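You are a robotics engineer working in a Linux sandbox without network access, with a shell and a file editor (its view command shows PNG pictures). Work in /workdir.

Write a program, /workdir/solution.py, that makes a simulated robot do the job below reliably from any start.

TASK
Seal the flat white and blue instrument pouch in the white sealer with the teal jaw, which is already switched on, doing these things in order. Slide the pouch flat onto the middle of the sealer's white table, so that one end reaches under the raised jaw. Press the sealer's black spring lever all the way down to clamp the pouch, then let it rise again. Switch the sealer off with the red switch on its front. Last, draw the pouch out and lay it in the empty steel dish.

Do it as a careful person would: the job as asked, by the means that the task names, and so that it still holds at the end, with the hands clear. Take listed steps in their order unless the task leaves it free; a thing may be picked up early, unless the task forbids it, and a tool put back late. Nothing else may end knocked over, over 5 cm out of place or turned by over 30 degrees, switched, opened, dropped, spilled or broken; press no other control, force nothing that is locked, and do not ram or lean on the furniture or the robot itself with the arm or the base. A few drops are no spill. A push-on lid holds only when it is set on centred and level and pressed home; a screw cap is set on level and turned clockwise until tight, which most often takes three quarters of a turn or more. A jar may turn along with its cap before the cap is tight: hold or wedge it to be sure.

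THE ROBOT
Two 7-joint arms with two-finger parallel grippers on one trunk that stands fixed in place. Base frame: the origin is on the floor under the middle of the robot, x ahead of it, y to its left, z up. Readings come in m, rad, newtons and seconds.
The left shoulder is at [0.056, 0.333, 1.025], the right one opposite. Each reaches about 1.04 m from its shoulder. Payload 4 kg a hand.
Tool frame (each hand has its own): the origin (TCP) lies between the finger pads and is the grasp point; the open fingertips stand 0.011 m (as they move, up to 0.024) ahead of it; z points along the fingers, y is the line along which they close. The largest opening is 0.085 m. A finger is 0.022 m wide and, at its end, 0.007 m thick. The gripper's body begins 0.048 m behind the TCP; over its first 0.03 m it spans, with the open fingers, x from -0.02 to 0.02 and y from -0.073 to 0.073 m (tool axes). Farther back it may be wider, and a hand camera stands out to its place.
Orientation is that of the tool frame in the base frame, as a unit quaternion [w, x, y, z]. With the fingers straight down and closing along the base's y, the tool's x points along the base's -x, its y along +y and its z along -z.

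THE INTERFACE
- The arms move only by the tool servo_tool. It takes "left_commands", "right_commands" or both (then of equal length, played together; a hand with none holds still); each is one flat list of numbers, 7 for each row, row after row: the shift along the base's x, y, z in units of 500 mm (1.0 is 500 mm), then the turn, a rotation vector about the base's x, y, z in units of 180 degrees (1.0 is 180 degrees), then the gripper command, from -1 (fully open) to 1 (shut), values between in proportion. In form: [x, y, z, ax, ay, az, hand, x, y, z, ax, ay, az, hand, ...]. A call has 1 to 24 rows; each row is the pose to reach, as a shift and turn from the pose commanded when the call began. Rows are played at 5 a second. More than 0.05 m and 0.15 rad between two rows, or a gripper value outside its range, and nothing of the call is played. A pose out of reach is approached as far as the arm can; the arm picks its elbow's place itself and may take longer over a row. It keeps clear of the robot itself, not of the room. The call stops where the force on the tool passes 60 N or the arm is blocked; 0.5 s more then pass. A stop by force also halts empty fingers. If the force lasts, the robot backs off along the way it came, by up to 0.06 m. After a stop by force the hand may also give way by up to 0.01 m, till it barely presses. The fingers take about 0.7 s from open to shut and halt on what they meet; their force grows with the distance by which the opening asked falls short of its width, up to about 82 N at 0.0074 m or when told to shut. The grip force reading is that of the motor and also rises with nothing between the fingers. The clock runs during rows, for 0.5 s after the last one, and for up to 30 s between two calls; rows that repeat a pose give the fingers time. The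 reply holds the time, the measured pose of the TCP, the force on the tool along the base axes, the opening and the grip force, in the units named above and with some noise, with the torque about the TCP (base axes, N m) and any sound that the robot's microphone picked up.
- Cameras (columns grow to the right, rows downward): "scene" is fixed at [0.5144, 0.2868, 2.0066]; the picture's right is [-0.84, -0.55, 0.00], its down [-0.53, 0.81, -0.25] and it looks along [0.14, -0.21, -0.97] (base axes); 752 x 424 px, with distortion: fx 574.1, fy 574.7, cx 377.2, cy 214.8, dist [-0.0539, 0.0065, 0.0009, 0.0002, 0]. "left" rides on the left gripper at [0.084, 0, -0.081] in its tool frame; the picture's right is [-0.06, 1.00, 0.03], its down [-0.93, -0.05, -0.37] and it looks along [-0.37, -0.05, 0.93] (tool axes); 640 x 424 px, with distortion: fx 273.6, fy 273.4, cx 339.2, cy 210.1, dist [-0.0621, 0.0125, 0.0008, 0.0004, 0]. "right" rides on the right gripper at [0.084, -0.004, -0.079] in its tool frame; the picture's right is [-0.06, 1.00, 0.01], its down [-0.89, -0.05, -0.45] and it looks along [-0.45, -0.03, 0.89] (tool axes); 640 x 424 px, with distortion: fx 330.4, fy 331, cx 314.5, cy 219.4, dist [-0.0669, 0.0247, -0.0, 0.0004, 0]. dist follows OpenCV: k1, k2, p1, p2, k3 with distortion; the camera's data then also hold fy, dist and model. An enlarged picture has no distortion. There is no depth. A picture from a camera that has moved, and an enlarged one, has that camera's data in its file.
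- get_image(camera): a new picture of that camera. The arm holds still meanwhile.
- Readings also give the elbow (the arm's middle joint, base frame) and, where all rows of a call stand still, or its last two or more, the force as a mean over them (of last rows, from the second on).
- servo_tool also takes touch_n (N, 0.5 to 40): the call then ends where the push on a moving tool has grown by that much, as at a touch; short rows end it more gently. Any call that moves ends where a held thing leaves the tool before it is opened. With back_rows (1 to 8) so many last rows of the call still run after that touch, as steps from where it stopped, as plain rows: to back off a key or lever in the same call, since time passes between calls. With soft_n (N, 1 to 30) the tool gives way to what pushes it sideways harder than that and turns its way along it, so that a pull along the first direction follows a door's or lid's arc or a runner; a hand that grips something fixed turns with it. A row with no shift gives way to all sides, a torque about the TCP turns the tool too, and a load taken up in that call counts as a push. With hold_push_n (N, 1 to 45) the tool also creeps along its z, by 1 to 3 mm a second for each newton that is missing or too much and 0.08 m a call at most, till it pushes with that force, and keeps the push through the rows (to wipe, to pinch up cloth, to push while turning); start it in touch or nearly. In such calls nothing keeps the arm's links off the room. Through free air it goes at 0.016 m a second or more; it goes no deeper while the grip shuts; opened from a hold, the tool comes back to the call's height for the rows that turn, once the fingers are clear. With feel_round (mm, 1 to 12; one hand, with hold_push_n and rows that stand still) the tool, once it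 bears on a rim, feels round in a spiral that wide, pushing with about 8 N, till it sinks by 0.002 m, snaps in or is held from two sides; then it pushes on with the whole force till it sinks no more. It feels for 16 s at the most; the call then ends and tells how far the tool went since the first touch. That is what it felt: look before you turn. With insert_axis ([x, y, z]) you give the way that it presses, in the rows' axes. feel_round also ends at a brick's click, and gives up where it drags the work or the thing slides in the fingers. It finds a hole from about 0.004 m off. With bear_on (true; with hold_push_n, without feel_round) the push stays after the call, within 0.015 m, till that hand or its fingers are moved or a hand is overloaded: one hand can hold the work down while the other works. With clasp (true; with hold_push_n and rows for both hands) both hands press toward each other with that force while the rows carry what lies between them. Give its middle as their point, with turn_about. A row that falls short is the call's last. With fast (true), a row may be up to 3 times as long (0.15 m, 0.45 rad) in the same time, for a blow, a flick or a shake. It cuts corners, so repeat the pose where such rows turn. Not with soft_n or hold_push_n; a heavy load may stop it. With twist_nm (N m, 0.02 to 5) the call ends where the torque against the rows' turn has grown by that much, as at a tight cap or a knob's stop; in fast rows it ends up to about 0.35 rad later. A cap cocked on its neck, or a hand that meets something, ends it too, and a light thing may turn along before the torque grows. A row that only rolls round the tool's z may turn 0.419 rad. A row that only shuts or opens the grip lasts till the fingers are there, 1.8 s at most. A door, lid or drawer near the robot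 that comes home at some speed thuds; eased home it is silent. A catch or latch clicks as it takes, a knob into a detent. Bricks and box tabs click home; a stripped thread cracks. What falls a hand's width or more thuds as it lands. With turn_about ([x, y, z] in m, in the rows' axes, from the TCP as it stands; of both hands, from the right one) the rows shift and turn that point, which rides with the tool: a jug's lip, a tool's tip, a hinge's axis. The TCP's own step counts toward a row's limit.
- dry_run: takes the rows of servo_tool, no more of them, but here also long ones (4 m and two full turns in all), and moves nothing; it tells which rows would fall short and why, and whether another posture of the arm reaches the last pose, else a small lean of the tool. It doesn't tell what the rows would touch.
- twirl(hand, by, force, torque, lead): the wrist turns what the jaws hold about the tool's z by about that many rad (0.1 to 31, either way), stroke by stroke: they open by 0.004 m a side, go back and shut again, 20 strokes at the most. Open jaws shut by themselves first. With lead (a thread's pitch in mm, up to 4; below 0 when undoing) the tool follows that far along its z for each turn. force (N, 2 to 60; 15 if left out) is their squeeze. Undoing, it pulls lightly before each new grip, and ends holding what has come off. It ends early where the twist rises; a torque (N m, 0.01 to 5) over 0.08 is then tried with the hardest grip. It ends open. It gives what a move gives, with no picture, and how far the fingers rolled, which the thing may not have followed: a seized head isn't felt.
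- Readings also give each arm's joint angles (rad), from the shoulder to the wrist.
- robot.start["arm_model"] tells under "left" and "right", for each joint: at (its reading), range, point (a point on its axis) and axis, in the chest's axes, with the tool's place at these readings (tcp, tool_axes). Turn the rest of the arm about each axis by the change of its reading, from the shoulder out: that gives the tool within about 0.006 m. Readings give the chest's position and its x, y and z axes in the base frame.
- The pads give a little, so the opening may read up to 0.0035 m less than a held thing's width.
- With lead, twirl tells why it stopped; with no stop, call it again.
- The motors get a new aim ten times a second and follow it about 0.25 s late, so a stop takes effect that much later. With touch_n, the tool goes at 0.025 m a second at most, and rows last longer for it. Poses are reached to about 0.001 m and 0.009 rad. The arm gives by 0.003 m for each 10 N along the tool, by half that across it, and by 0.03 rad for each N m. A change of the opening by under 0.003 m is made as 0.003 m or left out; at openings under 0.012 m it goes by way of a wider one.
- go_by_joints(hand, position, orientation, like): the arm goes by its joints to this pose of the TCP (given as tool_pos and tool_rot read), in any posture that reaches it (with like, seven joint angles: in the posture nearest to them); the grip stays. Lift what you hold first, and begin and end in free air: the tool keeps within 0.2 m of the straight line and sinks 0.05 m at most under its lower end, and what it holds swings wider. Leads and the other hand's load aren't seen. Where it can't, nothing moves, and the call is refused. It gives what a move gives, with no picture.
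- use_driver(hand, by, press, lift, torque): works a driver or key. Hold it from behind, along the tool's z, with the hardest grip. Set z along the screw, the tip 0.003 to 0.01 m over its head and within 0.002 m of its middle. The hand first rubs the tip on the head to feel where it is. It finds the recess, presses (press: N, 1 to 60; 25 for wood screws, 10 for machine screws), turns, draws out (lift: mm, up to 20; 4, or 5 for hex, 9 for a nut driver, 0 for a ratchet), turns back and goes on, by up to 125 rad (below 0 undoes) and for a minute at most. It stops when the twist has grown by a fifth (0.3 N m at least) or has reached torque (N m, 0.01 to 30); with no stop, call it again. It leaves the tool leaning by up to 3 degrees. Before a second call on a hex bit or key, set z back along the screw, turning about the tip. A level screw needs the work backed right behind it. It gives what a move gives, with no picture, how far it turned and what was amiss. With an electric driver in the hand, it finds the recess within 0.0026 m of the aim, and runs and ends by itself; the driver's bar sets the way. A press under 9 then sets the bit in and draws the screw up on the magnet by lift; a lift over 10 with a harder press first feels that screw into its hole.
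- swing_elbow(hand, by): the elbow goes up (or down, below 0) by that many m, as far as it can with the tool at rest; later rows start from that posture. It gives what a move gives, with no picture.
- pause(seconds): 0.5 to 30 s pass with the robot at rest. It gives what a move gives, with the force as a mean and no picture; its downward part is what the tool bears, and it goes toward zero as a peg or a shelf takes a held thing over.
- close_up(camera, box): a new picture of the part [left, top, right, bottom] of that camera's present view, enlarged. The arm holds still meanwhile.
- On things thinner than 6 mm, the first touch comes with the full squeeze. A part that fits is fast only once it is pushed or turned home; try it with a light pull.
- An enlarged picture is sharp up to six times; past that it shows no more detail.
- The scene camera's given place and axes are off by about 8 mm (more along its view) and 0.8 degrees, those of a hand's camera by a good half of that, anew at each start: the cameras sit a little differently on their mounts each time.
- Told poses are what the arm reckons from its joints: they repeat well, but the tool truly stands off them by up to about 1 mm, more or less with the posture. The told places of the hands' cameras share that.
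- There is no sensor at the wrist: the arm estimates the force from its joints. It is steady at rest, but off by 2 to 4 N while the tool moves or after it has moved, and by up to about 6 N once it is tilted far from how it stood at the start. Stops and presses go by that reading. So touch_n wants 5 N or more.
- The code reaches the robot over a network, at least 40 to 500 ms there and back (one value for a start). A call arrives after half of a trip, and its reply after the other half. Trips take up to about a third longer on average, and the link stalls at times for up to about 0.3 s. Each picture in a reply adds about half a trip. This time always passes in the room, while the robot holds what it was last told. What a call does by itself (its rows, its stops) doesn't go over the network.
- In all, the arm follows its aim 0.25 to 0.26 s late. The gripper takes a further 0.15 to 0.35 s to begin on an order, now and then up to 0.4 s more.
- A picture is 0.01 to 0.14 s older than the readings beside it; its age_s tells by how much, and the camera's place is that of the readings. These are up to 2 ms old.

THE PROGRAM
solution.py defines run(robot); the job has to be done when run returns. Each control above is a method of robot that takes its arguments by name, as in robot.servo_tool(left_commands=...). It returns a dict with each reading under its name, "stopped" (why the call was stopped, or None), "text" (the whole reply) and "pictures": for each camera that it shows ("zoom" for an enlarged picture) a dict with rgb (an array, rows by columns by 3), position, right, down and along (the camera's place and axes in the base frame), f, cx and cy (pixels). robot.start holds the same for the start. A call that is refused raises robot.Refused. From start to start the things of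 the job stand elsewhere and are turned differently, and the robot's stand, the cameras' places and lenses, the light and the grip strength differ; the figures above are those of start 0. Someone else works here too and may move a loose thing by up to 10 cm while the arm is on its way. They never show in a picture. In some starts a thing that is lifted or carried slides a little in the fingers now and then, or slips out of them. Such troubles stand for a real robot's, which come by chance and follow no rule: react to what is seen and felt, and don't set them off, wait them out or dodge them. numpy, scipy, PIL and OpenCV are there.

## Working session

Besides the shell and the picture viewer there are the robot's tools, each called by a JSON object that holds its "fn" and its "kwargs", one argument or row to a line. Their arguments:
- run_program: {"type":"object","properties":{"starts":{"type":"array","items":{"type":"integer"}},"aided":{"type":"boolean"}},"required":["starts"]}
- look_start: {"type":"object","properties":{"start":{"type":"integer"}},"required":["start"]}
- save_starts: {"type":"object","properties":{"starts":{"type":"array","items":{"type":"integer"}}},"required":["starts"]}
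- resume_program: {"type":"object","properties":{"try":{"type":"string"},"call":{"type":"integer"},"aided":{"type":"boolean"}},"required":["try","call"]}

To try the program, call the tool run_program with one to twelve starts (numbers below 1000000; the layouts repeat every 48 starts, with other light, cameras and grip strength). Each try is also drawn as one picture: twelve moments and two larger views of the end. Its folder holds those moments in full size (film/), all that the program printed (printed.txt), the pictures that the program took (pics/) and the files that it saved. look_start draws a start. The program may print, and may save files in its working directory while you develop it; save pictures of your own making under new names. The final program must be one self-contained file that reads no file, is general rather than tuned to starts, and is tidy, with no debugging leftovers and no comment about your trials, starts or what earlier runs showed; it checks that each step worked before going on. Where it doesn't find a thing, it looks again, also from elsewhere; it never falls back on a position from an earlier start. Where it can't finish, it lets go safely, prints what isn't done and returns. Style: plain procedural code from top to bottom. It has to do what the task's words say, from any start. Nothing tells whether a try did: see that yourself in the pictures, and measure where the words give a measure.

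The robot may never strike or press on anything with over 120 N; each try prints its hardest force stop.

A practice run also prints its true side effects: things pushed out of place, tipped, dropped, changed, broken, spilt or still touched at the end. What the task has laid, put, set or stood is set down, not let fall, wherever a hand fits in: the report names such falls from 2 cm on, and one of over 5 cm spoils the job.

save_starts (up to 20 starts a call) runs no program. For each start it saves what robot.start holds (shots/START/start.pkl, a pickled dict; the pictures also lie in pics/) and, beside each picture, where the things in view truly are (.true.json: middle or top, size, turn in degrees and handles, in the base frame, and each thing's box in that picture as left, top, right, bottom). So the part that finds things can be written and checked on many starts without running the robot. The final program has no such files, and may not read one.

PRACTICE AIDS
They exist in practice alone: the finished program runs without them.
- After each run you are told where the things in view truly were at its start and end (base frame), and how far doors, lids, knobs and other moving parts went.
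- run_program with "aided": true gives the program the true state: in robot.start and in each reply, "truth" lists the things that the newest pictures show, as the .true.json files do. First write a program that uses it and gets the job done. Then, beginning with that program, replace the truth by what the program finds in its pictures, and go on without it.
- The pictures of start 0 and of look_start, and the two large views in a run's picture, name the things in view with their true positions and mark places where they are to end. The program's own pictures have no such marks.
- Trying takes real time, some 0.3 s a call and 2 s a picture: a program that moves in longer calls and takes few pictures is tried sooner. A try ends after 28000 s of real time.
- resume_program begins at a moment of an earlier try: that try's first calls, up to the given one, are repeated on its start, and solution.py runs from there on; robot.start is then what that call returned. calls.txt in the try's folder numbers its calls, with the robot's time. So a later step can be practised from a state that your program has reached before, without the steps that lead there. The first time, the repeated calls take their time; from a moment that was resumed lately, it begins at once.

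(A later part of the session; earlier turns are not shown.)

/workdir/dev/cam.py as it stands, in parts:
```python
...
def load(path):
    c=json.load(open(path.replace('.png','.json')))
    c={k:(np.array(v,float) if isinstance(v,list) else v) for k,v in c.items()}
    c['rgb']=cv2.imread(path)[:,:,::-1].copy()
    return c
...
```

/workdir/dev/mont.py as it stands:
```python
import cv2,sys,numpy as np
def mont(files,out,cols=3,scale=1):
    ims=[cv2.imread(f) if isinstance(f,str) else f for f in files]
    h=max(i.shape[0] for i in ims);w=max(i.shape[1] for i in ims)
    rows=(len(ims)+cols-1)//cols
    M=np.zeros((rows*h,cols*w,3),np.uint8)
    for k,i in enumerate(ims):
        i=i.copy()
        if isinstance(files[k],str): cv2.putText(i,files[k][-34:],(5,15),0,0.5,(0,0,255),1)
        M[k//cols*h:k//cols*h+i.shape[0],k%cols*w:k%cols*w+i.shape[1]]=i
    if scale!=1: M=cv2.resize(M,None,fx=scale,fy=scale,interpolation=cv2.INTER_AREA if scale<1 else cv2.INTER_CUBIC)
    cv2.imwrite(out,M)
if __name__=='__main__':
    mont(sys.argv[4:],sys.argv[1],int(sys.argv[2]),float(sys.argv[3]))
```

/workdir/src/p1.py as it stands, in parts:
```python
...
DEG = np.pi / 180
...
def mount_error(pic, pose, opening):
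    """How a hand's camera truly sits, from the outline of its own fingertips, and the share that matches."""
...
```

{"fn": "run_program", "kwargs": {
  "starts": [0,1,4,6,9,13,21,31],
  "aided": true
}}

```text
start 0: the program ran to its end; ended at 47 s after 24 calls; force stops 0; side effects: sealer bar was not taken as far as it goes; picture: runs/010_start0/film.png
truly, at the start (base frame, m): instrument pouch middle [0.515, 0.252, 0.864], turned -170.0 degrees; sealer table top [0.842, 0.283, 0.909], turned -88.0 degrees; sealer lever middle [0.903, 0.285, 0.985], turned to -0.0 degrees (shut 0.0, open 28.0); pouch sealer power switch middle [0.736, 0.205, 0.888], turned to 12.0 degrees (shut -12.0, open 12.0); instrument dish middle [0.586, -0.22, 0.867], turned 100.0 degrees; autoclave start button middle [0.57, 0.562, 1.029], slid to -0.0 (shut 0.0, open 0.003); autoclave power switch middle [0.565, 0.612, 1.029], turned to -12.0 degrees (shut -12.0, open 12.0); autoclave vent valve middle [0.561, 0.586, 0.944], turned to 0.0 degrees (shut 0.0, open 90.0)
truly, at the end (base frame, m): instrument pouch middle [0.515, 0.252, 0.864], turned -170.0 degrees; sealer table top [0.842, 0.283, 0.909], turned -88.0 degrees; sealer lever middle [0.903, 0.285, 0.985], turned to -0.0 degrees (shut 0.0, open 28.0); pouch sealer power switch middle [0.736, 0.205, 0.888], turned to 12.0 degrees (shut -12.0, open 12.0); instrument dish middle [0.586, -0.22, 0.867], turned 100.0 degrees; cleaning drawer middle [0.687, 0.337, 0.717], slid to 0.0 (shut 0.0, open 0.45); pouch sealer middle [0.867, 0.284, 0.909], turned -88.0 degrees; sponge middle [0.687, -0.355, 0.876]
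truly, parts that move: sealer lever turns from 0 (shut) to 28 (open) degrees: -0 at the start, -0 to -0 on the way, -0 at the end; pouch sealer power switch turns from -12 (shut) to 12 (open) degrees: 12 at the start, 12 to 12 on the way, 12 at the end; autoclave start button slides from 0 (shut) to 3 (open) mm: -0 at the start, -0 to -0 on the way, -0 at the end; autoclave power switch turns from -12 (shut) to 12 (open) degrees: -12 at the start, -12 to -12 on the way, -12 at the end; autoclave vent valve turns from 0 (shut) to 90 (open) degrees: 0 at the start, 0 to 0 on the way, 0 at the end; ultrasonic bath lid turns from 0 (shut) to 100 (open) degrees: -0 at the start, -0 to -0 on the way, -0 at the end; ultrasonic bath start button slides from 0 (shut) to 3 (open) mm: -0 at the start, -0 to -0 on the way, -0 at the end; glove drawer slides from 0 (shut) to 450 (open) mm: 0 at the start, 0 to 0 on the way, 0 at the end

start 1: the program ran to its end; ended at 37 s after 22 calls; force stops 0; side effects: sealer bar was not taken as far as it goes; picture: runs/010_start1/film.png
truly, at the start (base frame, m): instrument pouch middle [0.619, 0.289, 0.866], turned 104.0 degrees; sealer table top [0.84, 0.122, 0.911], turned -92.0 degrees; sealer lever middle [0.901, 0.12, 0.987], turned to -0.0 degrees (shut 0.0, open 28.0); pouch sealer power switch middle [0.728, 0.051, 0.89], turned to 12.0 degrees (shut -12.0, open 12.0); instrument dish middle [0.534, -0.153, 0.869], turned -72.0 degrees; autoclave start button middle [0.636, 0.481, 1.031], slid to -0.0 (shut 0.0, open 0.003); autoclave power switch middle [0.637, 0.531, 1.031], turned to -12.0 degrees (shut -12.0, open 12.0); autoclave vent valve middle [0.63, 0.506, 0.946], turned to 0.0 degrees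 (shut 0.0, open 90.0)
truly, at the end (base frame, m): instrument pouch middle [0.619, 0.289, 0.866], turned 104.0 degrees; sealer table top [0.84, 0.122, 0.911], turned -92.0 degrees; sealer lever middle [0.901, 0.12, 0.987], turned to -0.0 degrees (shut 0.0, open 28.0); pouch sealer power switch middle [0.728, 0.051, 0.89], turned to 12.0 degrees (shut -12.0, open 12.0); instrument dish middle [0.534, -0.153, 0.869], turned -72.0 degrees; autoclave power switch middle [0.637, 0.531, 1.031], turned to -12.0 degrees (shut -12.0, open 12.0); cleaning drawer middle [0.726, 0.243, 0.719], slid to 0.0 (shut 0.0, open 0.45); pouch sealer middle [0.865, 0.121, 0.911], turned -92.0 degrees; autoclave middle [0.834, 0.64, 1.034], turned -92.0 degrees; autoclave door middle [0.656, 0.706, 1.003], turned to 0.0 degrees (shut 0.0, open 105.0)
truly, parts that move: sealer lever turns from 0 (shut) to 28 (open) degrees: -0 at the start, -0 to -0 on the way, -0 at the end; pouch sealer power switch turns from -12 (shut) to 12 (open) degrees: 12 at the start, 12 to 12 on the way, 12 at the end; autoclave start button slides from 0 (shut) to 3 (open) mm: -0 at the start, -0 to -0 on the way, -0 at the end; autoclave power switch turns from -12 (shut) to 12 (open) degrees: -12 at the start, -12 to -12 on the way, -12 at the end; autoclave vent valve turns from 0 (shut) to 90 (open) degrees: 0 at the start, 0 to 0 on the way, 0 at the end; ultrasonic bath lid turns from 0 (shut) to 100 (open) degrees: -0 at the start, -0 to -0 on the way, -0 at the end; ultrasonic bath start button slides from 0 (shut) to 3 (open) mm: -0 at the start, -0 to -0 on the way, -0 at the end; cleaning drawer slides from 0 (shut) to 450 (open) mm: 0 at the start, 0 to 0 on the way, 0 at the end

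start 4: the program ran to its end; ended at 44 s after 22 calls; force stops 0; side effects: sealer bar was not taken as far as it goes; picture: runs/010_start4/film.png
truly, at the start (base frame, m): instrument pouch middle [0.586, -0.019, 0.858], turned 74.0 degrees; sealer table top [0.859, 0.172, 0.903], turned -92.0 degrees; sealer lever middle [0.92, 0.17, 0.979], turned to -0.0 degrees (shut 0.0, open 28.0); pouch sealer power switch middle [0.749, 0.1, 0.882], turned to 12.0 degrees (shut -12.0, open 12.0); instrument dish middle [0.617, -0.211, 0.861], turned -104.0 degrees; autoclave start button middle [0.63, 0.523, 1.023], slid to -0.0 (shut 0.0, open 0.003); autoclave power switch middle [0.63, 0.573, 1.023], turned to -12.0 degrees (shut -12.0, open 12.0)
truly, at the end (base frame, m): instrument pouch middle [0.586, -0.019, 0.858], turned 74.0 degrees; sealer table top [0.859, 0.172, 0.903], turned -92.0 degrees; sealer lever middle [0.92, 0.17, 0.979], turned to -0.0 degrees (shut 0.0, open 28.0); pouch sealer power switch middle [0.749, 0.1, 0.882], turned to 12.0 degrees (shut -12.0, open 12.0); instrument dish middle [0.617, -0.211, 0.861], turned -104.0 degrees; ultrasonic bath start button middle [0.79, -0.267, 0.887], slid to -0.0 (shut 0.0, open 0.003); glove drawer middle [0.705, -0.214, 0.711], slid to 0.0 (shut 0.0, open 0.45); ultrasonic bath lid middle [0.862, -0.199, 0.989], turned to -0.0 degrees (shut 0.0, open 100.0); ultrasonic bath middle [0.865, -0.199, 0.919], turned -92.0 degrees; pouch sealer middle [0.884, 0.171, 0.903], turned -92.0 degrees; cleaning drawer middle [0.719, 0.286, 0.711], slid to 0.0 (shut 0.0, open 0.45); sponge middle [0.708, -0.405, 0.87]
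truly, parts that move: sealer lever turns from 0 (shut) to 28 (open) degrees: -0 at the start, -0 to -0 on the way, -0 at the end; pouch sealer power switch turns from -12 (shut) to 12 (open) degrees: 12 at the start, 12 to 12 on the way, 12 at the end; autoclave start button slides from 0 (shut) to 3 (open) mm: -0 at the start, -0 to -0 on the way, -0 at the end; autoclave power switch turns from -12 (shut) to 12 (open) degrees: -12 at the start, -12 to -12 on the way, -12 at the end; autoclave vent valve turns from 0 (shut) to 90 (open) degrees: 0 at the start, 0 to 0 on the way, 0 at the end; ultrasonic bath lid turns from 0 (shut) to 100 (open) degrees: -0 at the start, -0 to -0 on the way, -0 at the end; ultrasonic bath start button slides from 0 (shut) to 3 (open) mm: -0 at the start, -0 to -0 on the way, -0 at the end; glove drawer slides from 0 (shut) to 450 (open) mm: 0 at the start, 0 to 0 on the way, 0 at the end

start 6: the program ran to its end; ended at 53 s after 28 calls; force stops 0; side effects: sealer bar was not taken as far as it goes; picture: runs/010_start6/film.png
truly, at the start (base frame, m): instrument pouch middle [0.579, 0.127, 0.861], turned -31.0 degrees; sealer table top [0.856, 0.273, 0.906], turned -84.0 degrees; sealer lever middle [0.917, 0.279, 0.981], turned to -0.0 degrees (shut 0.0, open 28.0); pouch sealer power switch middle [0.756, 0.188, 0.884], turned to 12.0 degrees (shut -12.0, open 12.0); instrument dish middle [0.606, -0.137, 0.864], turned 118.0 degrees
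truly, at the end (base frame, m): instrument pouch middle [0.579, 0.127, 0.861], turned -31.0 degrees; sealer table top [0.856, 0.273, 0.906], turned -84.0 degrees; sealer lever middle [0.917, 0.279, 0.981], turned to -0.0 degrees (shut 0.0, open 28.0); pouch sealer power switch middle [0.756, 0.188, 0.884], turned to 12.0 degrees (shut -12.0, open 12.0); instrument dish middle [0.606, -0.137, 0.864], turned 118.0 degrees; pouch sealer middle [0.881, 0.276, 0.906], turned -84.0 degrees; cleaning drawer middle [0.703, 0.369, 0.714], slid to 0.0 (shut 0.0, open 0.45); glove drawer middle [0.752, -0.129, 0.714], slid to 0.0 (shut 0.0, open 0.45); ultrasonic bath lid middle [0.905, -0.094, 0.991], turned to -0.0 degrees (shut 0.0, open 100.0); ultrasonic bath middle [0.909, -0.093, 0.921], turned -84.0 degrees; ultrasonic bath start button middle [0.843, -0.17, 0.89], slid to -0.0 (shut 0.0, open 0.003)
truly, parts that move: sealer lever turns from 0 (shut) to 28 (open) degrees: -0 at the start, -0 to -0 on the way, -0 at the end; pouch sealer power switch turns from -12 (shut) to 12 (open) degrees: 12 at the start, 12 to 12 on the way, 12 at the end; ultrasonic bath start button slides from 0 (shut) to 3 (open) mm: -0 at the start, -0 to -0 on the way, -0 at the end; ultrasonic bath lid turns from 0 (shut) to 100 (open) degrees: -0 at the start, -0 to -0 on the way, -0 at the end; glove drawer slides from 0 (shut) to 450 (open) mm: 0 at the start, 0 to 0 on the way, 0 at the end; autoclave start button slides from 0 (shut) to 3 (open) mm: -0 at the start, -0 to -0 on the way, -0 at the end; autoclave power switch turns from -12 (shut) to 12 (open) degrees: -12 at the start, -12 to -12 on the way, -12 at the end; autoclave vent valve turns from 0 (shut) to 90 (open) degrees: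 0 at the start, 0 to 0 on the way, 0 at the end

start 9: the program ran to its end; ended at 45 s after 22 calls; force stops 0; side effects: sealer bar was not taken as far as it goes; picture: runs/010_start9/film.png
truly, at the start (base frame, m): instrument pouch middle [0.576, 0.041, 0.874], turned -93.0 degrees; sealer table top [0.869, 0.204, 0.92], turned -89.0 degrees; sealer lever middle [0.93, 0.205, 0.995], turned to -0.0 degrees (shut 0.0, open 28.0); pouch sealer power switch middle [0.762, 0.126, 0.898], turned to 12.0 degrees (shut -12.0, open 12.0); instrument dish middle [0.693, -0.119, 0.878], turned 56.0 degrees
truly, at the end (base frame, m): instrument pouch middle [0.576, 0.041, 0.874], turned -93.0 degrees; sealer table top [0.869, 0.204, 0.92], turned -89.0 degrees; sealer lever middle [0.93, 0.205, 0.995], turned to -0.0 degrees (shut 0.0, open 28.0); pouch sealer power switch middle [0.762, 0.126, 0.898], turned to 12.0 degrees (shut -12.0, open 12.0); instrument dish middle [0.693, -0.119, 0.878], turned 56.0 degrees; glove drawer middle [0.734, -0.189, 0.727], slid to 0.0 (shut 0.0, open 0.45); pouch sealer middle [0.894, 0.204, 0.92], turned -89.0 degrees; ultrasonic bath lid middle [0.889, -0.166, 1.005], turned to -0.0 degrees (shut 0.0, open 100.0); ultrasonic bath middle [0.893, -0.166, 0.935], turned -89.0 degrees; cleaning drawer middle [0.724, 0.311, 0.727], slid to 0.0 (shut 0.0, open 0.45)
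truly, parts that move: sealer lever turns from 0 (shut) to 28 (open) degrees: -0 at the start, -0 to -0 on the way, -0 at the end; pouch sealer power switch turns from -12 (shut) to 12 (open) degrees: 12 at the start, 12 to 12 on the way, 12 at the end; autoclave vent valve turns from 0 (shut) to 90 (open) degrees: 0 at the start, 0 to 0 on the way, 0 at the end; ultrasonic bath lid turns from 0 (shut) to 100 (open) degrees: -0 at the start, -0 to -0 on the way, -0 at the end; ultrasonic bath start button slides from 0 (shut) to 3 (open) mm: -0 at the start, -0 to -0 on the way, -0 at the end; glove drawer slides from 0 (shut) to 450 (open) mm: 0 at the start, 0 to 0 on the way, 0 at the end; cleaning drawer slides from 0 (shut) to 450 (open) mm: 0 at the start, 0 to 0 on the way, 0 at the end

start 13: the program ran to its end; ended at 48 s after 24 calls; force stops 0; side effects: sealer bar was not taken as far as it goes; picture: runs/010_start13/film.png
truly, at the start (base frame, m): instrument pouch middle [0.674, 0.346, 0.858], turned -41.0 degrees; sealer table top [0.872, 0.232, 0.904], turned -88.0 degrees; sealer lever middle [0.933, 0.234, 0.979], turned to -0.0 degrees (shut 0.0, open 28.0); pouch sealer power switch middle [0.767, 0.153, 0.882], turned to 12.0 degrees (shut -12.0, open 12.0); instrument dish middle [0.692, -0.153, 0.862], turned -128.0 degrees; autoclave vent valve middle [0.614, 0.593, 0.939], turned to 0.0 degrees (shut 0.0, open 90.0); autoclave door middle [0.628, 0.794, 0.995], turned to 0.0 degrees (shut 0.0, open 105.0)
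truly, at the end (base frame, m): instrument pouch middle [0.674, 0.346, 0.858], turned -41.0 degrees; sealer table top [0.872, 0.232, 0.904], turned -88.0 degrees; sealer lever middle [0.933, 0.234, 0.979], turned to -0.0 degrees (shut 0.0, open 28.0); pouch sealer power switch middle [0.767, 0.153, 0.882], turned to 12.0 degrees (shut -12.0, open 12.0); instrument dish middle [0.692, -0.153, 0.862], turned -128.0 degrees; cleaning drawer middle [0.726, 0.337, 0.711], slid to 0.0 (shut 0.0, open 0.45); autoclave vent valve middle [0.614, 0.593, 0.939], turned to 0.0 degrees (shut 0.0, open 90.0); pouch sealer middle [0.897, 0.232, 0.904], turned -88.0 degrees; autoclave middle [0.809, 0.74, 1.026], turned -88.0 degrees; autoclave cord middle [1.079, 0.523, 0.883]
truly, parts that move: sealer lever turns from 0 (shut) to 28 (open) degrees: -0 at the start, -0 to -0 on the way, -0 at the end; pouch sealer power switch turns from -12 (shut) to 12 (open) degrees: 12 at the start, 12 to 12 on the way, 12 at the end; autoclave vent valve turns from 0 (shut) to 90 (open) degrees: 0 at the start, 0 to 0 on the way, 0 at the end; autoclave door turns from 0 (shut) to 105 (open) degrees: 0 at the start, 0 to 0 on the way, 0 at the end; ultrasonic bath lid turns from 0 (shut) to 100 (open) degrees: -0 at the start, -0 to -0 on the way, -0 at the end; ultrasonic bath start button slides from 0 (shut) to 3 (open) mm: -0 at the start, -0 to -0 on the way, -0 at the end; glove drawer slides from 0 (shut) to 450 (open) mm: 0 at the start, 0 to 0 on the way, 0 at the end; cleaning drawer slides from 0 (shut) to 450 (open) mm: 0 at the start, 0 to 0 on the way, 0 at the end

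start 21: the program ran to its end; ended at 56 s after 24 calls; force stops 0; side effects: sealer bar was not taken as far as it goes; picture: runs/010_start21/film.png
truly, at the start (base frame, m): instrument pouch middle [0.741, 0.285, 0.857], turned 173.0 degrees; sealer table top [0.902, 0.064, 0.903], turned -94.0 degrees; sealer lever middle [0.963, 0.059, 0.978], turned to -0.0 degrees (shut 0.0, open 28.0); pouch sealer power switch middle [0.788, -0.003, 0.881], turned to 12.0 degrees (shut -12.0, open 12.0); instrument dish middle [0.71, -0.231, 0.861], turned 132.0 degrees; autoclave power switch middle [0.694, 0.476, 1.022], turned to -12.0 degrees (shut -12.0, open 12.0); autoclave start button middle [0.69, 0.426, 1.023], slid to -0.0 (shut 0.0, open 0.003)
truly, at the end (base frame, m): instrument pouch middle [0.741, 0.285, 0.857], turned 173.0 degrees; sealer table top [0.902, 0.064, 0.903], turned -94.0 degrees; sealer lever middle [0.963, 0.059, 0.978], turned to -0.0 degrees (shut 0.0, open 28.0); pouch sealer power switch middle [0.788, -0.003, 0.881], turned to 12.0 degrees (shut -12.0, open 12.0); instrument dish middle [0.71, -0.231, 0.861], turned 132.0 degrees; cleaning drawer middle [0.768, 0.184, 0.71], slid to 0.0 (shut 0.0, open 0.45); pouch sealer middle [0.927, 0.062, 0.903], turned -94.0 degrees; autoclave middle [0.896, 0.576, 1.025], turned -94.0 degrees; autoclave door middle [0.722, 0.65, 0.994], turned to 0.0 degrees (shut 0.0, open 105.0); autoclave cord middle [1.139, 0.33, 0.882]; sponge middle [0.648, -0.498, 0.869]; autoclave plug middle [1.172, 0.273, 1.003], turned -94.0 degrees
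truly, parts that move: sealer lever turns from 0 (shut) to 28 (open) degrees: -0 at the start, -0 to -0 on the way, -0 at the end; pouch sealer power switch turns from -12 (shut) to 12 (open) degrees: 12 at the start, 12 to 12 on the way, 12 at the end; autoclave power switch turns from -12 (shut) to 12 (open) degrees: -12 at the start, -12 to -12 on the way, -12 at the end; autoclave start button slides from 0 (shut) to 3 (open) mm: -0 at the start, -0 to -0 on the way, -0 at the end; autoclave vent valve turns from 0 (shut) to 90 (open) degrees: 0 at the start, 0 to 0 on the way, 0 at the end; cleaning drawer slides from 0 (shut) to 450 (open) mm: 0 at the start, 0 to 0 on the way, 0 at the end; ultrasonic bath lid turns from 0 (shut) to 100 (open) degrees: -0 at the start, -0 to -0 on the way, -0 at the end; ultrasonic bath start button slides from 0 (shut) to 3 (open) mm: -0 at the start, -0 to -0 on the way, -0 at the end

start 31: the program ran to its end; ended at 43 s after 22 calls; force stops 0; side effects: sealer bar was not taken as far as it goes; picture: runs/010_start31/film.png
truly, at the start (base frame, m): instrument pouch middle [0.577, -0.056, 0.859], turned -38.0 degrees; sealer table top [0.815, 0.227, 0.904], turned -101.0 degrees; sealer lever middle [0.875, 0.215, 0.979], turned to -0.0 degrees (shut 0.0, open 28.0); pouch sealer power switch middle [0.694, 0.173, 0.882], turned to 12.0 degrees (shut -12.0, open 12.0); instrument dish middle [0.538, -0.378, 0.862], turned 87.0 degrees; autoclave start button middle [0.597, 0.468, 1.024], slid to -0.0 (shut 0.0, open 0.003)
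truly, at the end (base frame, m): instrument pouch middle [0.577, -0.056, 0.859], turned -38.0 degrees; sealer table top [0.815, 0.227, 0.904], turned -101.0 degrees; sealer lever middle [0.875, 0.215, 0.979], turned to -0.0 degrees (shut 0.0, open 28.0); instrument dish middle [0.538, -0.378, 0.862], turned 87.0 degrees; ultrasonic bath lid middle [0.843, -0.249, 0.989], turned to -0.0 degrees (shut 0.0, open 100.0); glove drawer middle [0.687, -0.268, 0.712], slid to 0.0 (shut 0.0, open 0.45); ultrasonic bath middle [0.846, -0.249, 0.919], turned -91.0 degrees; cleaning drawer middle [0.691, 0.232, 0.712], slid to 0.0 (shut 0.0, open 0.45); sponge middle [0.663, -0.434, 0.87]; pouch sealer middle [0.839, 0.222, 0.904], turned -101.0 degrees; pouch sealer cord middle [1.011, -0.016, 0.91]
truly, parts that move: sealer lever turns from 0 (shut) to 28 (open) degrees: -0 at the start, -0 to -0 on the way, -0 at the end; pouch sealer power switch turns from -12 (shut) to 12 (open) degrees: 12 at the start, 12 to 12 on the way, 12 at the end; autoclave start button slides from 0 (shut) to 3 (open) mm: -0 at the start, -0 to -0 on the way, -0 at the end; autoclave power switch turns from -12 (shut) to 12 (open) degrees: -12 at the start, -12 to -12 on the way, -12 at the end; autoclave vent valve turns from 0 (shut) to 90 (open) degrees: 0 at the start, 0 to 0 on the way, 0 at the end; autoclave door turns from 0 (shut) to 105 (open) degrees: 0 at the start, 0 to 0 on the way, 0 at the end; ultrasonic bath lid turns from 0 (shut) to 100 (open) degrees: -0 at the start, -0 to -0 on the way, -0 at the end; ultrasonic bath start button slides from 0 (shut) to 3 (open) mm: -0 at the start, -0 to -0 on the way, -0 at the end
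```

```bash
cd /workdir; for s in 0 1 4 6 9 13 21 31; do echo "== $s"; grep -E "MEASURE|MOUNT|EDGE|DRY|REFUSED|short" runs/010_start$s/log.txt | sed -E 's/\[[-0-9. ]+\] hd [-0-9.]+//; s/tilt 0.0 0.0//; s/MOUNT.*share/MOUNT/; s/EDGE \[ *[-0-9.]+ +[-0-9.]+ +[-0-9.]+ +([-0-9.]+).*\]/EDGE \1/' | cut -c1-130 | tr -s ' ' | tr '\n' ';'; echo; done; cat runs/010_start0/pics/*zoom.json | head -1; cd dev; python3 mont.py ../view/a.png 5 0.55 $(for s in 0 1 4 6 9 13 21 31; do ls ../runs/010_start$s/pics/*.png | grep -v -e 000_ -e zoom; done)
```

```text
== 0
 EDGE 0.079 x@0.1 0.486 contrast 0.35; MOUNT 0.85; EDGE 0.083 x@0.1 0.484 contrast 0.46; MEASURE dish sc 1.011 share 1.00 err [2.4 0. 0. ] 0.3; MOUNT 1.00; MEASURE sealer sc 1.004 share 1.00 err [-0.2 -0.2 0. ] -0.6; MEASURE pouch sc 1.001 share 1.00 err [ 0.9 -1.5 0. ] -0.1;
== 1
 EDGE -0.022 x@0.1 0.494 contrast 0.36; MOUNT 0.97; EDGE -0.035 x@0.1 0.500 contrast 0.27; MEASURE dish sc 1.014 share 0.99 err [ 2. -1. 0.] 0.2; MOUNT 0.77; MEASURE sealer sc 1.003 share 1.00 err [0.4 1.6 0. ] 0.0; MEASURE pouch sc 1.002 share 1.00 err [2. 1.2 0. ] 0.2;
== 4
 EDGE -0.048 x@0.1 0.479 contrast 0.41; MOUNT 0.85; EDGE -0.031 x@0.1 0.492 contrast 0.34; MEASURE dish sc 1.008 share 1.00 err [ 1.3 -0.7 0. ] -0.3; MOUNT 0.75; MEASURE sealer sc 0.994 share 1.00 err [-2.5 0.2 0. ] 0.5; MEASURE pouch sc 0.997 share 1.00 err [-0.1 -0.1 0. ] -0.4;
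== 6
1 park ser l 1.2 [0.2981, 0.2293, 1.2809] F [0.2, -3.2, -0.2] o 0.085 0.1 q [0.6, -0.1, 0.2, 1.1, 0.0, 2.1, 2.7] row 1 (row 1: j; EDGE 0.092 x@0.1 0.488 contrast 0.41;5 engage/park ser l 8.5 [0.2984, 0.2293, 1.2822] F [1.2, -1.5, 0.2] o 0.085 0.1 q [0.6, -0.1, 0.2, 1.1, 0.0, 2.1, 2.7] row 1 (ro; MOUNT 0.87;10 engage/park ser l 17.2 [0.2985, 0.229, 1.2833] F [0.8, -1.1, 0.1] o 0.085 0.0 q [0.6, -0.1, 0.2, 1.1, 0.0, 2.0, 2.7] row 1 (r; EDGE 0.1 x@0.1 0.503 contrast 0.32;14 engage/park ser l 19.8 [0.2985, 0.2292, 1.2841] F [0.4, -1.6, -1.6] o 0.085 0.2 q [0.6, -0.1, 0.2, 1.1, 0.0, 2.1, 2.7] row 1 ; MEASURE dish sc 1.000 share 1.00 err [-0.3 -0.2 0. ] -0.3;18 engage/park ser l 23.8 [0.2987, 0.2294, 1.2858] F [1.9, -0.7, 0.0] o 0.085 0.0 q [0.6, -0.1, 0.2, 1.1, 0.0, 2.1, 2.7] row 1 (; MOUNT 0.87; MEASURE sealer sc 1.005 share 1.00 err [0.6 3.7 0. ] -0.2; MEASURE pouch sc 1.002 share 1.00 err [-0.2 -1.2 0. ] -0.4;
== 9
 EDGE 0.026 x@0.1 0.489 contrast 0.42; MOUNT 0.78; EDGE 0.026 x@0.1 0.503 contrast 0.36; MEASURE dish sc 1.003 share 1.00 err [ 0.5 -0.3 0. ] 0.5; MOUNT 0.98; MEASURE sealer sc 0.997 share 1.00 err [-1.1 0.3 0. ] 0.2; MEASURE pouch sc 0.993 share 1.00 err [ 1.8 -0.3 0. ] -0.2;
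== 13
 EDGE 0.044 x@0.1 0.513 contrast 0.45; MOUNT 0.85; EDGE 0.026 x@0.1 0.510 contrast 0.42; MEASURE dish sc 1.004 share 1.00 err [-0.3 -0.7 0. ] -0.5; MOUNT 0.98; MEASURE sealer sc 1.007 share 1.00 err [ 3.5 -1. 0. ] -0.4; MEASURE pouch sc 1.000 share 1.00 err [-0.6 -0.9 0. ] -0.8;
== 21
 EDGE -0.083 x@0.1 0.529 contrast 0.29; MOUNT 1.00; EDGE -0.074 x@0.1 0.535 contrast 0.22; MEASURE dish sc 1.006 share 1.00 err [0.8 0.4 0. ] -0.2; MOUNT 1.00; MEASURE sealer sc 1.004 share 1.00 err [ 0.6 -0.3 0. ] -0.6; MEASURE pouch sc 0.998 share 1.00 err [ 1.2 -2.1 0. ] 0.1;
== 31
 EDGE -0.004 x@0.1 0.458 contrast 0.44; MOUNT 0.80; EDGE -0.017 x@0.1 0.466 contrast 0.38; MEASURE dish sc 1.005 share 1.00 err [0.1 0.6 0. ] -0.5; MOUNT 0.73; MEASURE sealer sc 1.002 share 1.00 err [-1.1 0.5 0. ] 0.5; MEASURE pouch sc 0.996 share 1.00 err [-0.4 -1.6 0. ] -0.6;
{"position": [0.5144, 0.2868, 2.0066], "right": [-0.8355, -0.5496, 0.0], "down": [-0.5326, 0.8097, -0.2462], "along": [0.1353, -0.2057, -0.9692], "f": 1813.8, "cx": 349.5, "cy": -205.9, "age_s": 0.079}{"position": [0.5144, 0.2868, 2.0066], "right": [-0.8355, -0.5496, 0.0], "down": [-0.5326, 0.8097, -0.2462], "along": [0.1353, -0.2057, -0.9692], "f": 2176.5, "cx": -8.6, "cy": 503.0, "age_s": 0.102}
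```

View /workdir/view/a.png

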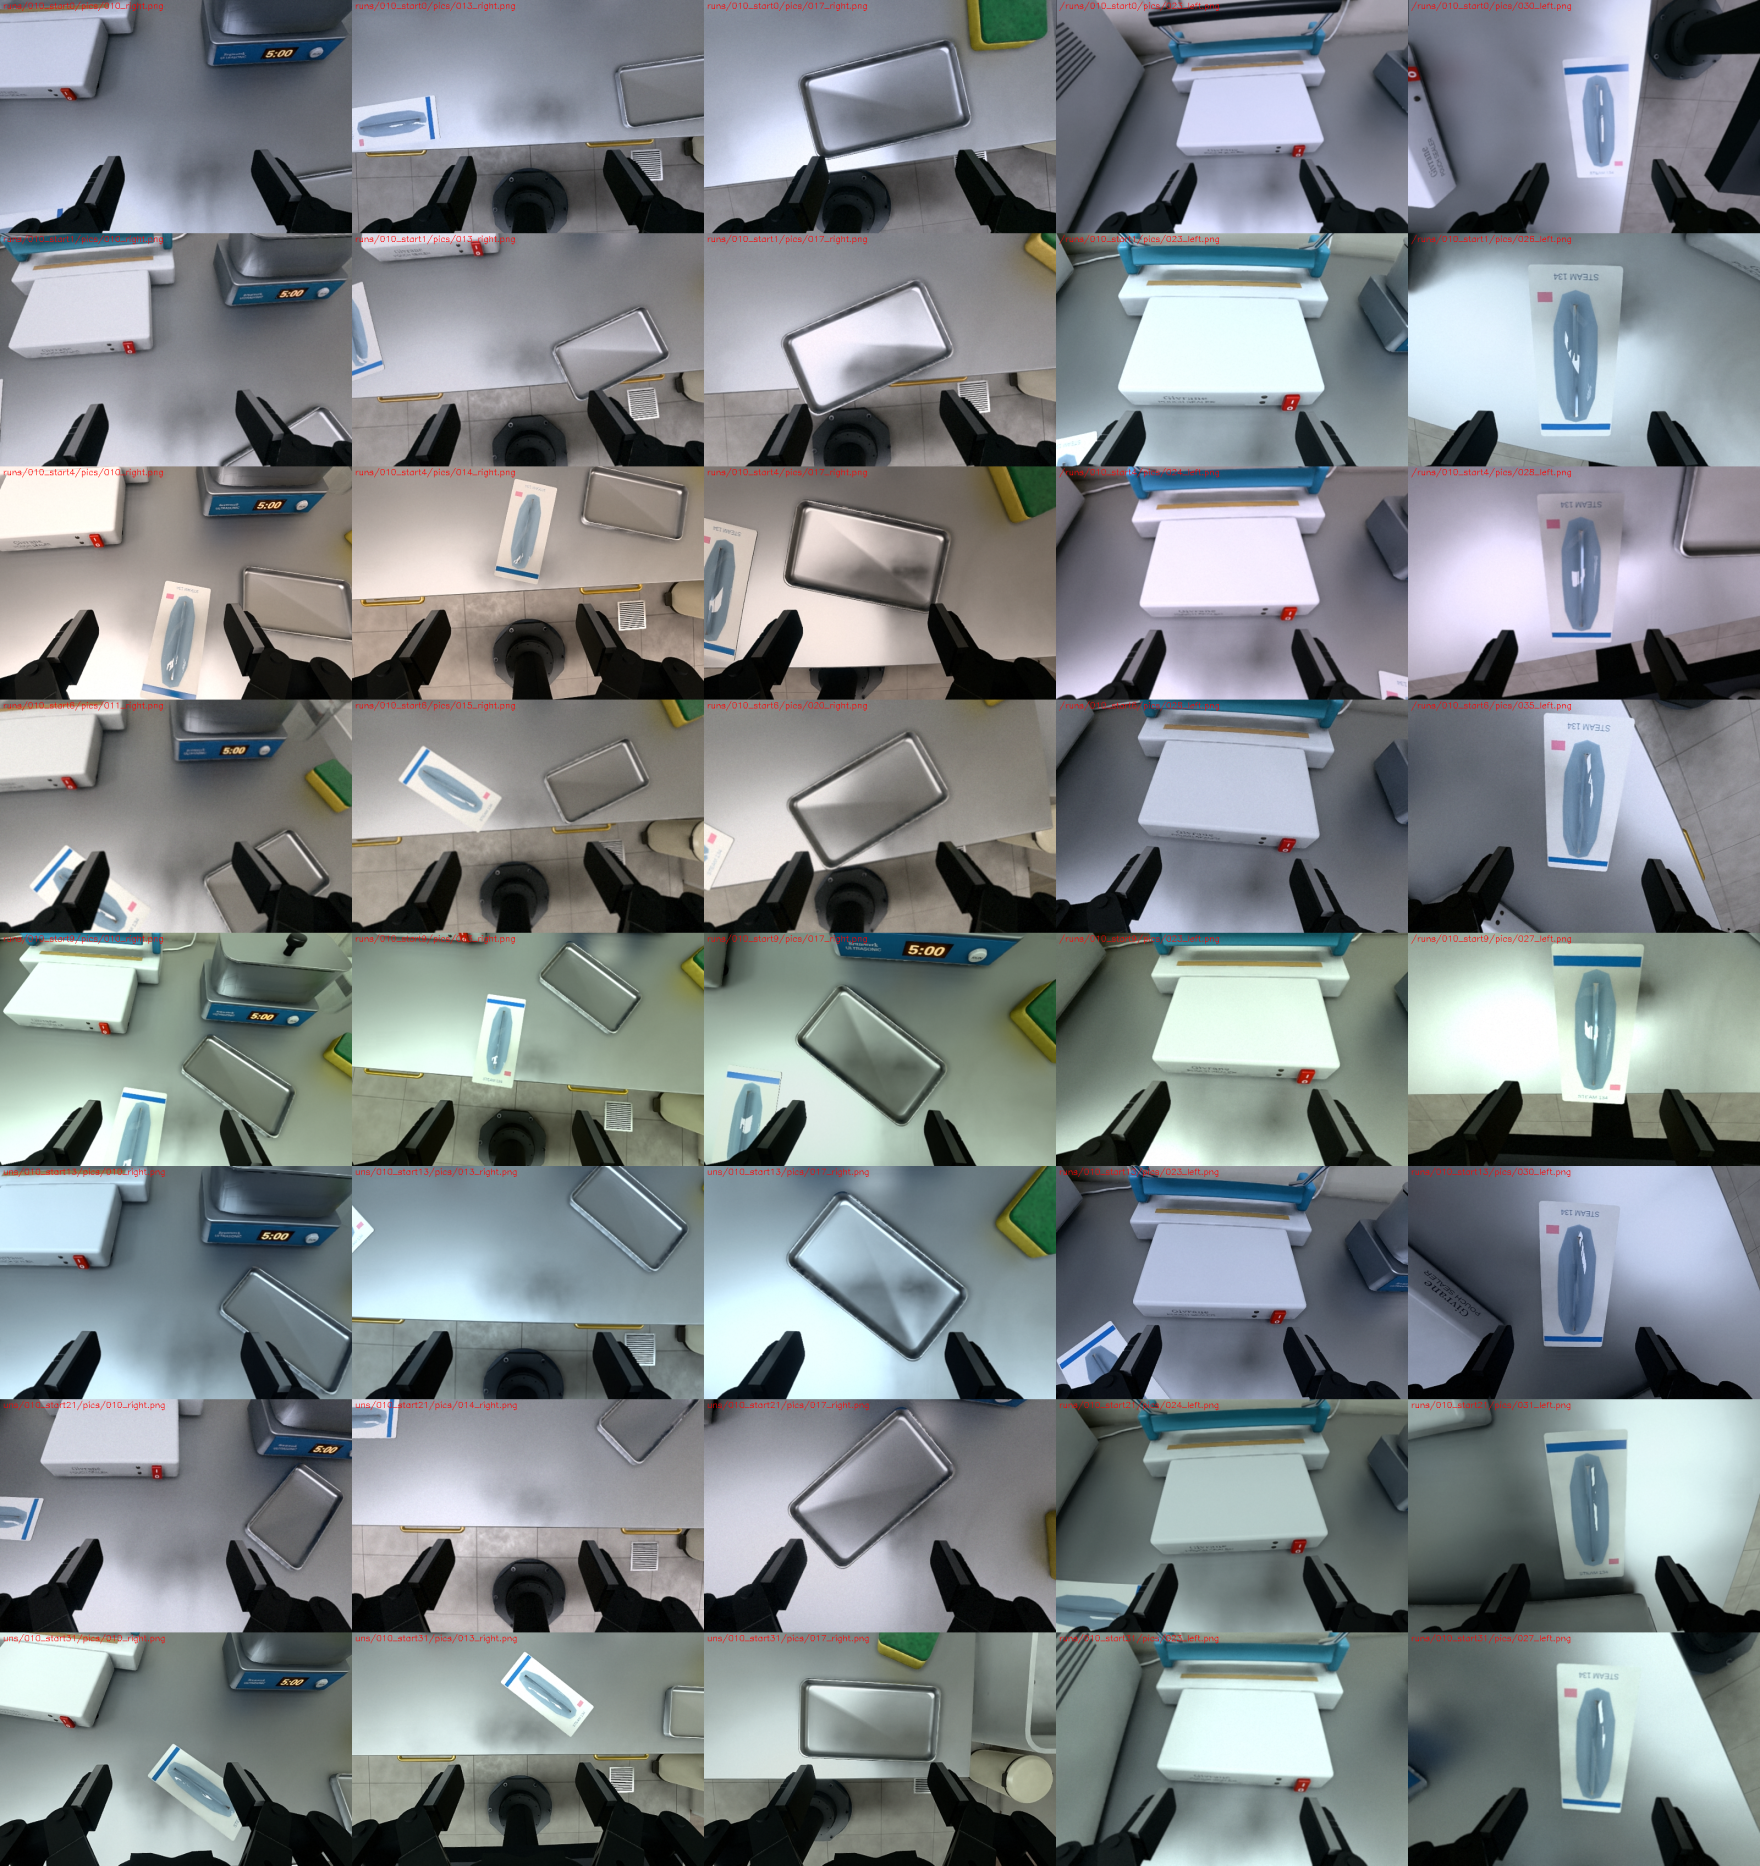

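```bash
cd /workdir/dev && cat > rl.py <<'E'
import json,glob,cam,numpy as np
exec(open('/workdir/src/p1.py').read()); exec(open('/workdir/src/p2.py').read())
from mont import mont
def pics(d):
    d='/workdir/runs/'+d
    L=[json.loads(l) for l in open(d+'/pics.jsonl')]
    F=[f for f in sorted(glob.glob(d+'/pics/*.png')) if '/000_' not in f]
    for l,f in zip(L,F): l['file']=f
    return L
def pic(l): return cam.load(l['file'])
def lpose(l,h): return np.array(l['now'][h+'_tool_pos']),Rot.from_quat(np.roll(l['now'][h+'_tool_rot'],-1))
E
cat > m5.py <<'E'
exec(open('rl.py').read())
_fit=fit; G={}
def fit(p,edges,po,*a):
    r=_fit(p,edges,po,*a); G['px']=po(r[0],np.array([e[1] for e in edges])); return r
ims=[]
for s in (0,1,4,6,9,13,21,31):
    L=pics(f'010_start{s}')[2:]
    for i,l in enumerate(L):
        h=l['cam'];p=pic(l); e,k=mount_error(p,lpose(l,h),l['now'][h+'_opening'])
        if s in(1,4,31): print(s,i,h[0],(e[:3]*1000).round(1),(e[3:]/DEG).round(2),round(k,2))
        if (s,i) in((1,3),(4,3),(31,3),(9,0),(21,3),(13,0)):
            for sel in (G['px'][:,0]<320,G['px'][:,0]>320):
                c=(G['px'][sel].mean(0)-[50,50]).round().astype(int)
                im=cv2.resize(p['rgb'][c[1]:c[1]+110,c[0]:c[0]+100,::-1],None,fx=3,fy=3,interpolation=cv2.INTER_CUBIC)
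                for u in G['px'][sel]: cv2.circle(im,tuple(((u-c+.5)*3-.5).round().astype(int).tolist()),1,(0,0,255),-1)
                ims.append(im)
mont(ims,'/workdir/view/a.png',6)
E
python3 m5.py
```

```text
1 0 r [4.7 0.3 1.2] [0.06 0.06 0.14] 0.97
1 1 r [4.2 0.4 1.1] [0.04 0.05 0.19] 0.95
1 2 r [3.9 0.2 1.5] [0.05 0.04 0.05] 0.97
1 3 l [-1.4  3.6  4.2] [0.02 0.02 0.06] 0.77
1 4 l [-1.   4.2  4.1] [0.02 0.03 0.14] 0.8
4 0 r [2.5 1.9 5. ] [ 0.02 -0.03 -0.55] 0.85
4 1 r [2.1 1.6 4.8] [ 0.05 -0.02 -0.33] 0.82
4 2 r [2.1 1.5 4.5] [ 0.05 -0.02 -0.46] 0.97
4 3 l [ 3.  -4.7  0.4] [ 0.03 -0.04 -0.1 ] 0.75
4 4 l [ 2.6 -5.1 -1.2] [ 0.04 -0.05 -0.11] 0.92
31 0 r [-1.1  0.   1.8] [ 0.05  0.01 -0.01] 0.8
31 1 r [-1.1  0.7  1.7] [ 0.06  0.01 -0.06] 0.82
31 2 r [-1.8 -0.6  1.3] [0.04 0.06 0.06] 0.85
31 3 l [ 2.9 -0.4  1.6] [ 0.01 -0.   -0.68] 0.73
31 4 l [ 3.6 -0.1  1.7] [ 0.04 -0.01 -0.13] 0.95
```

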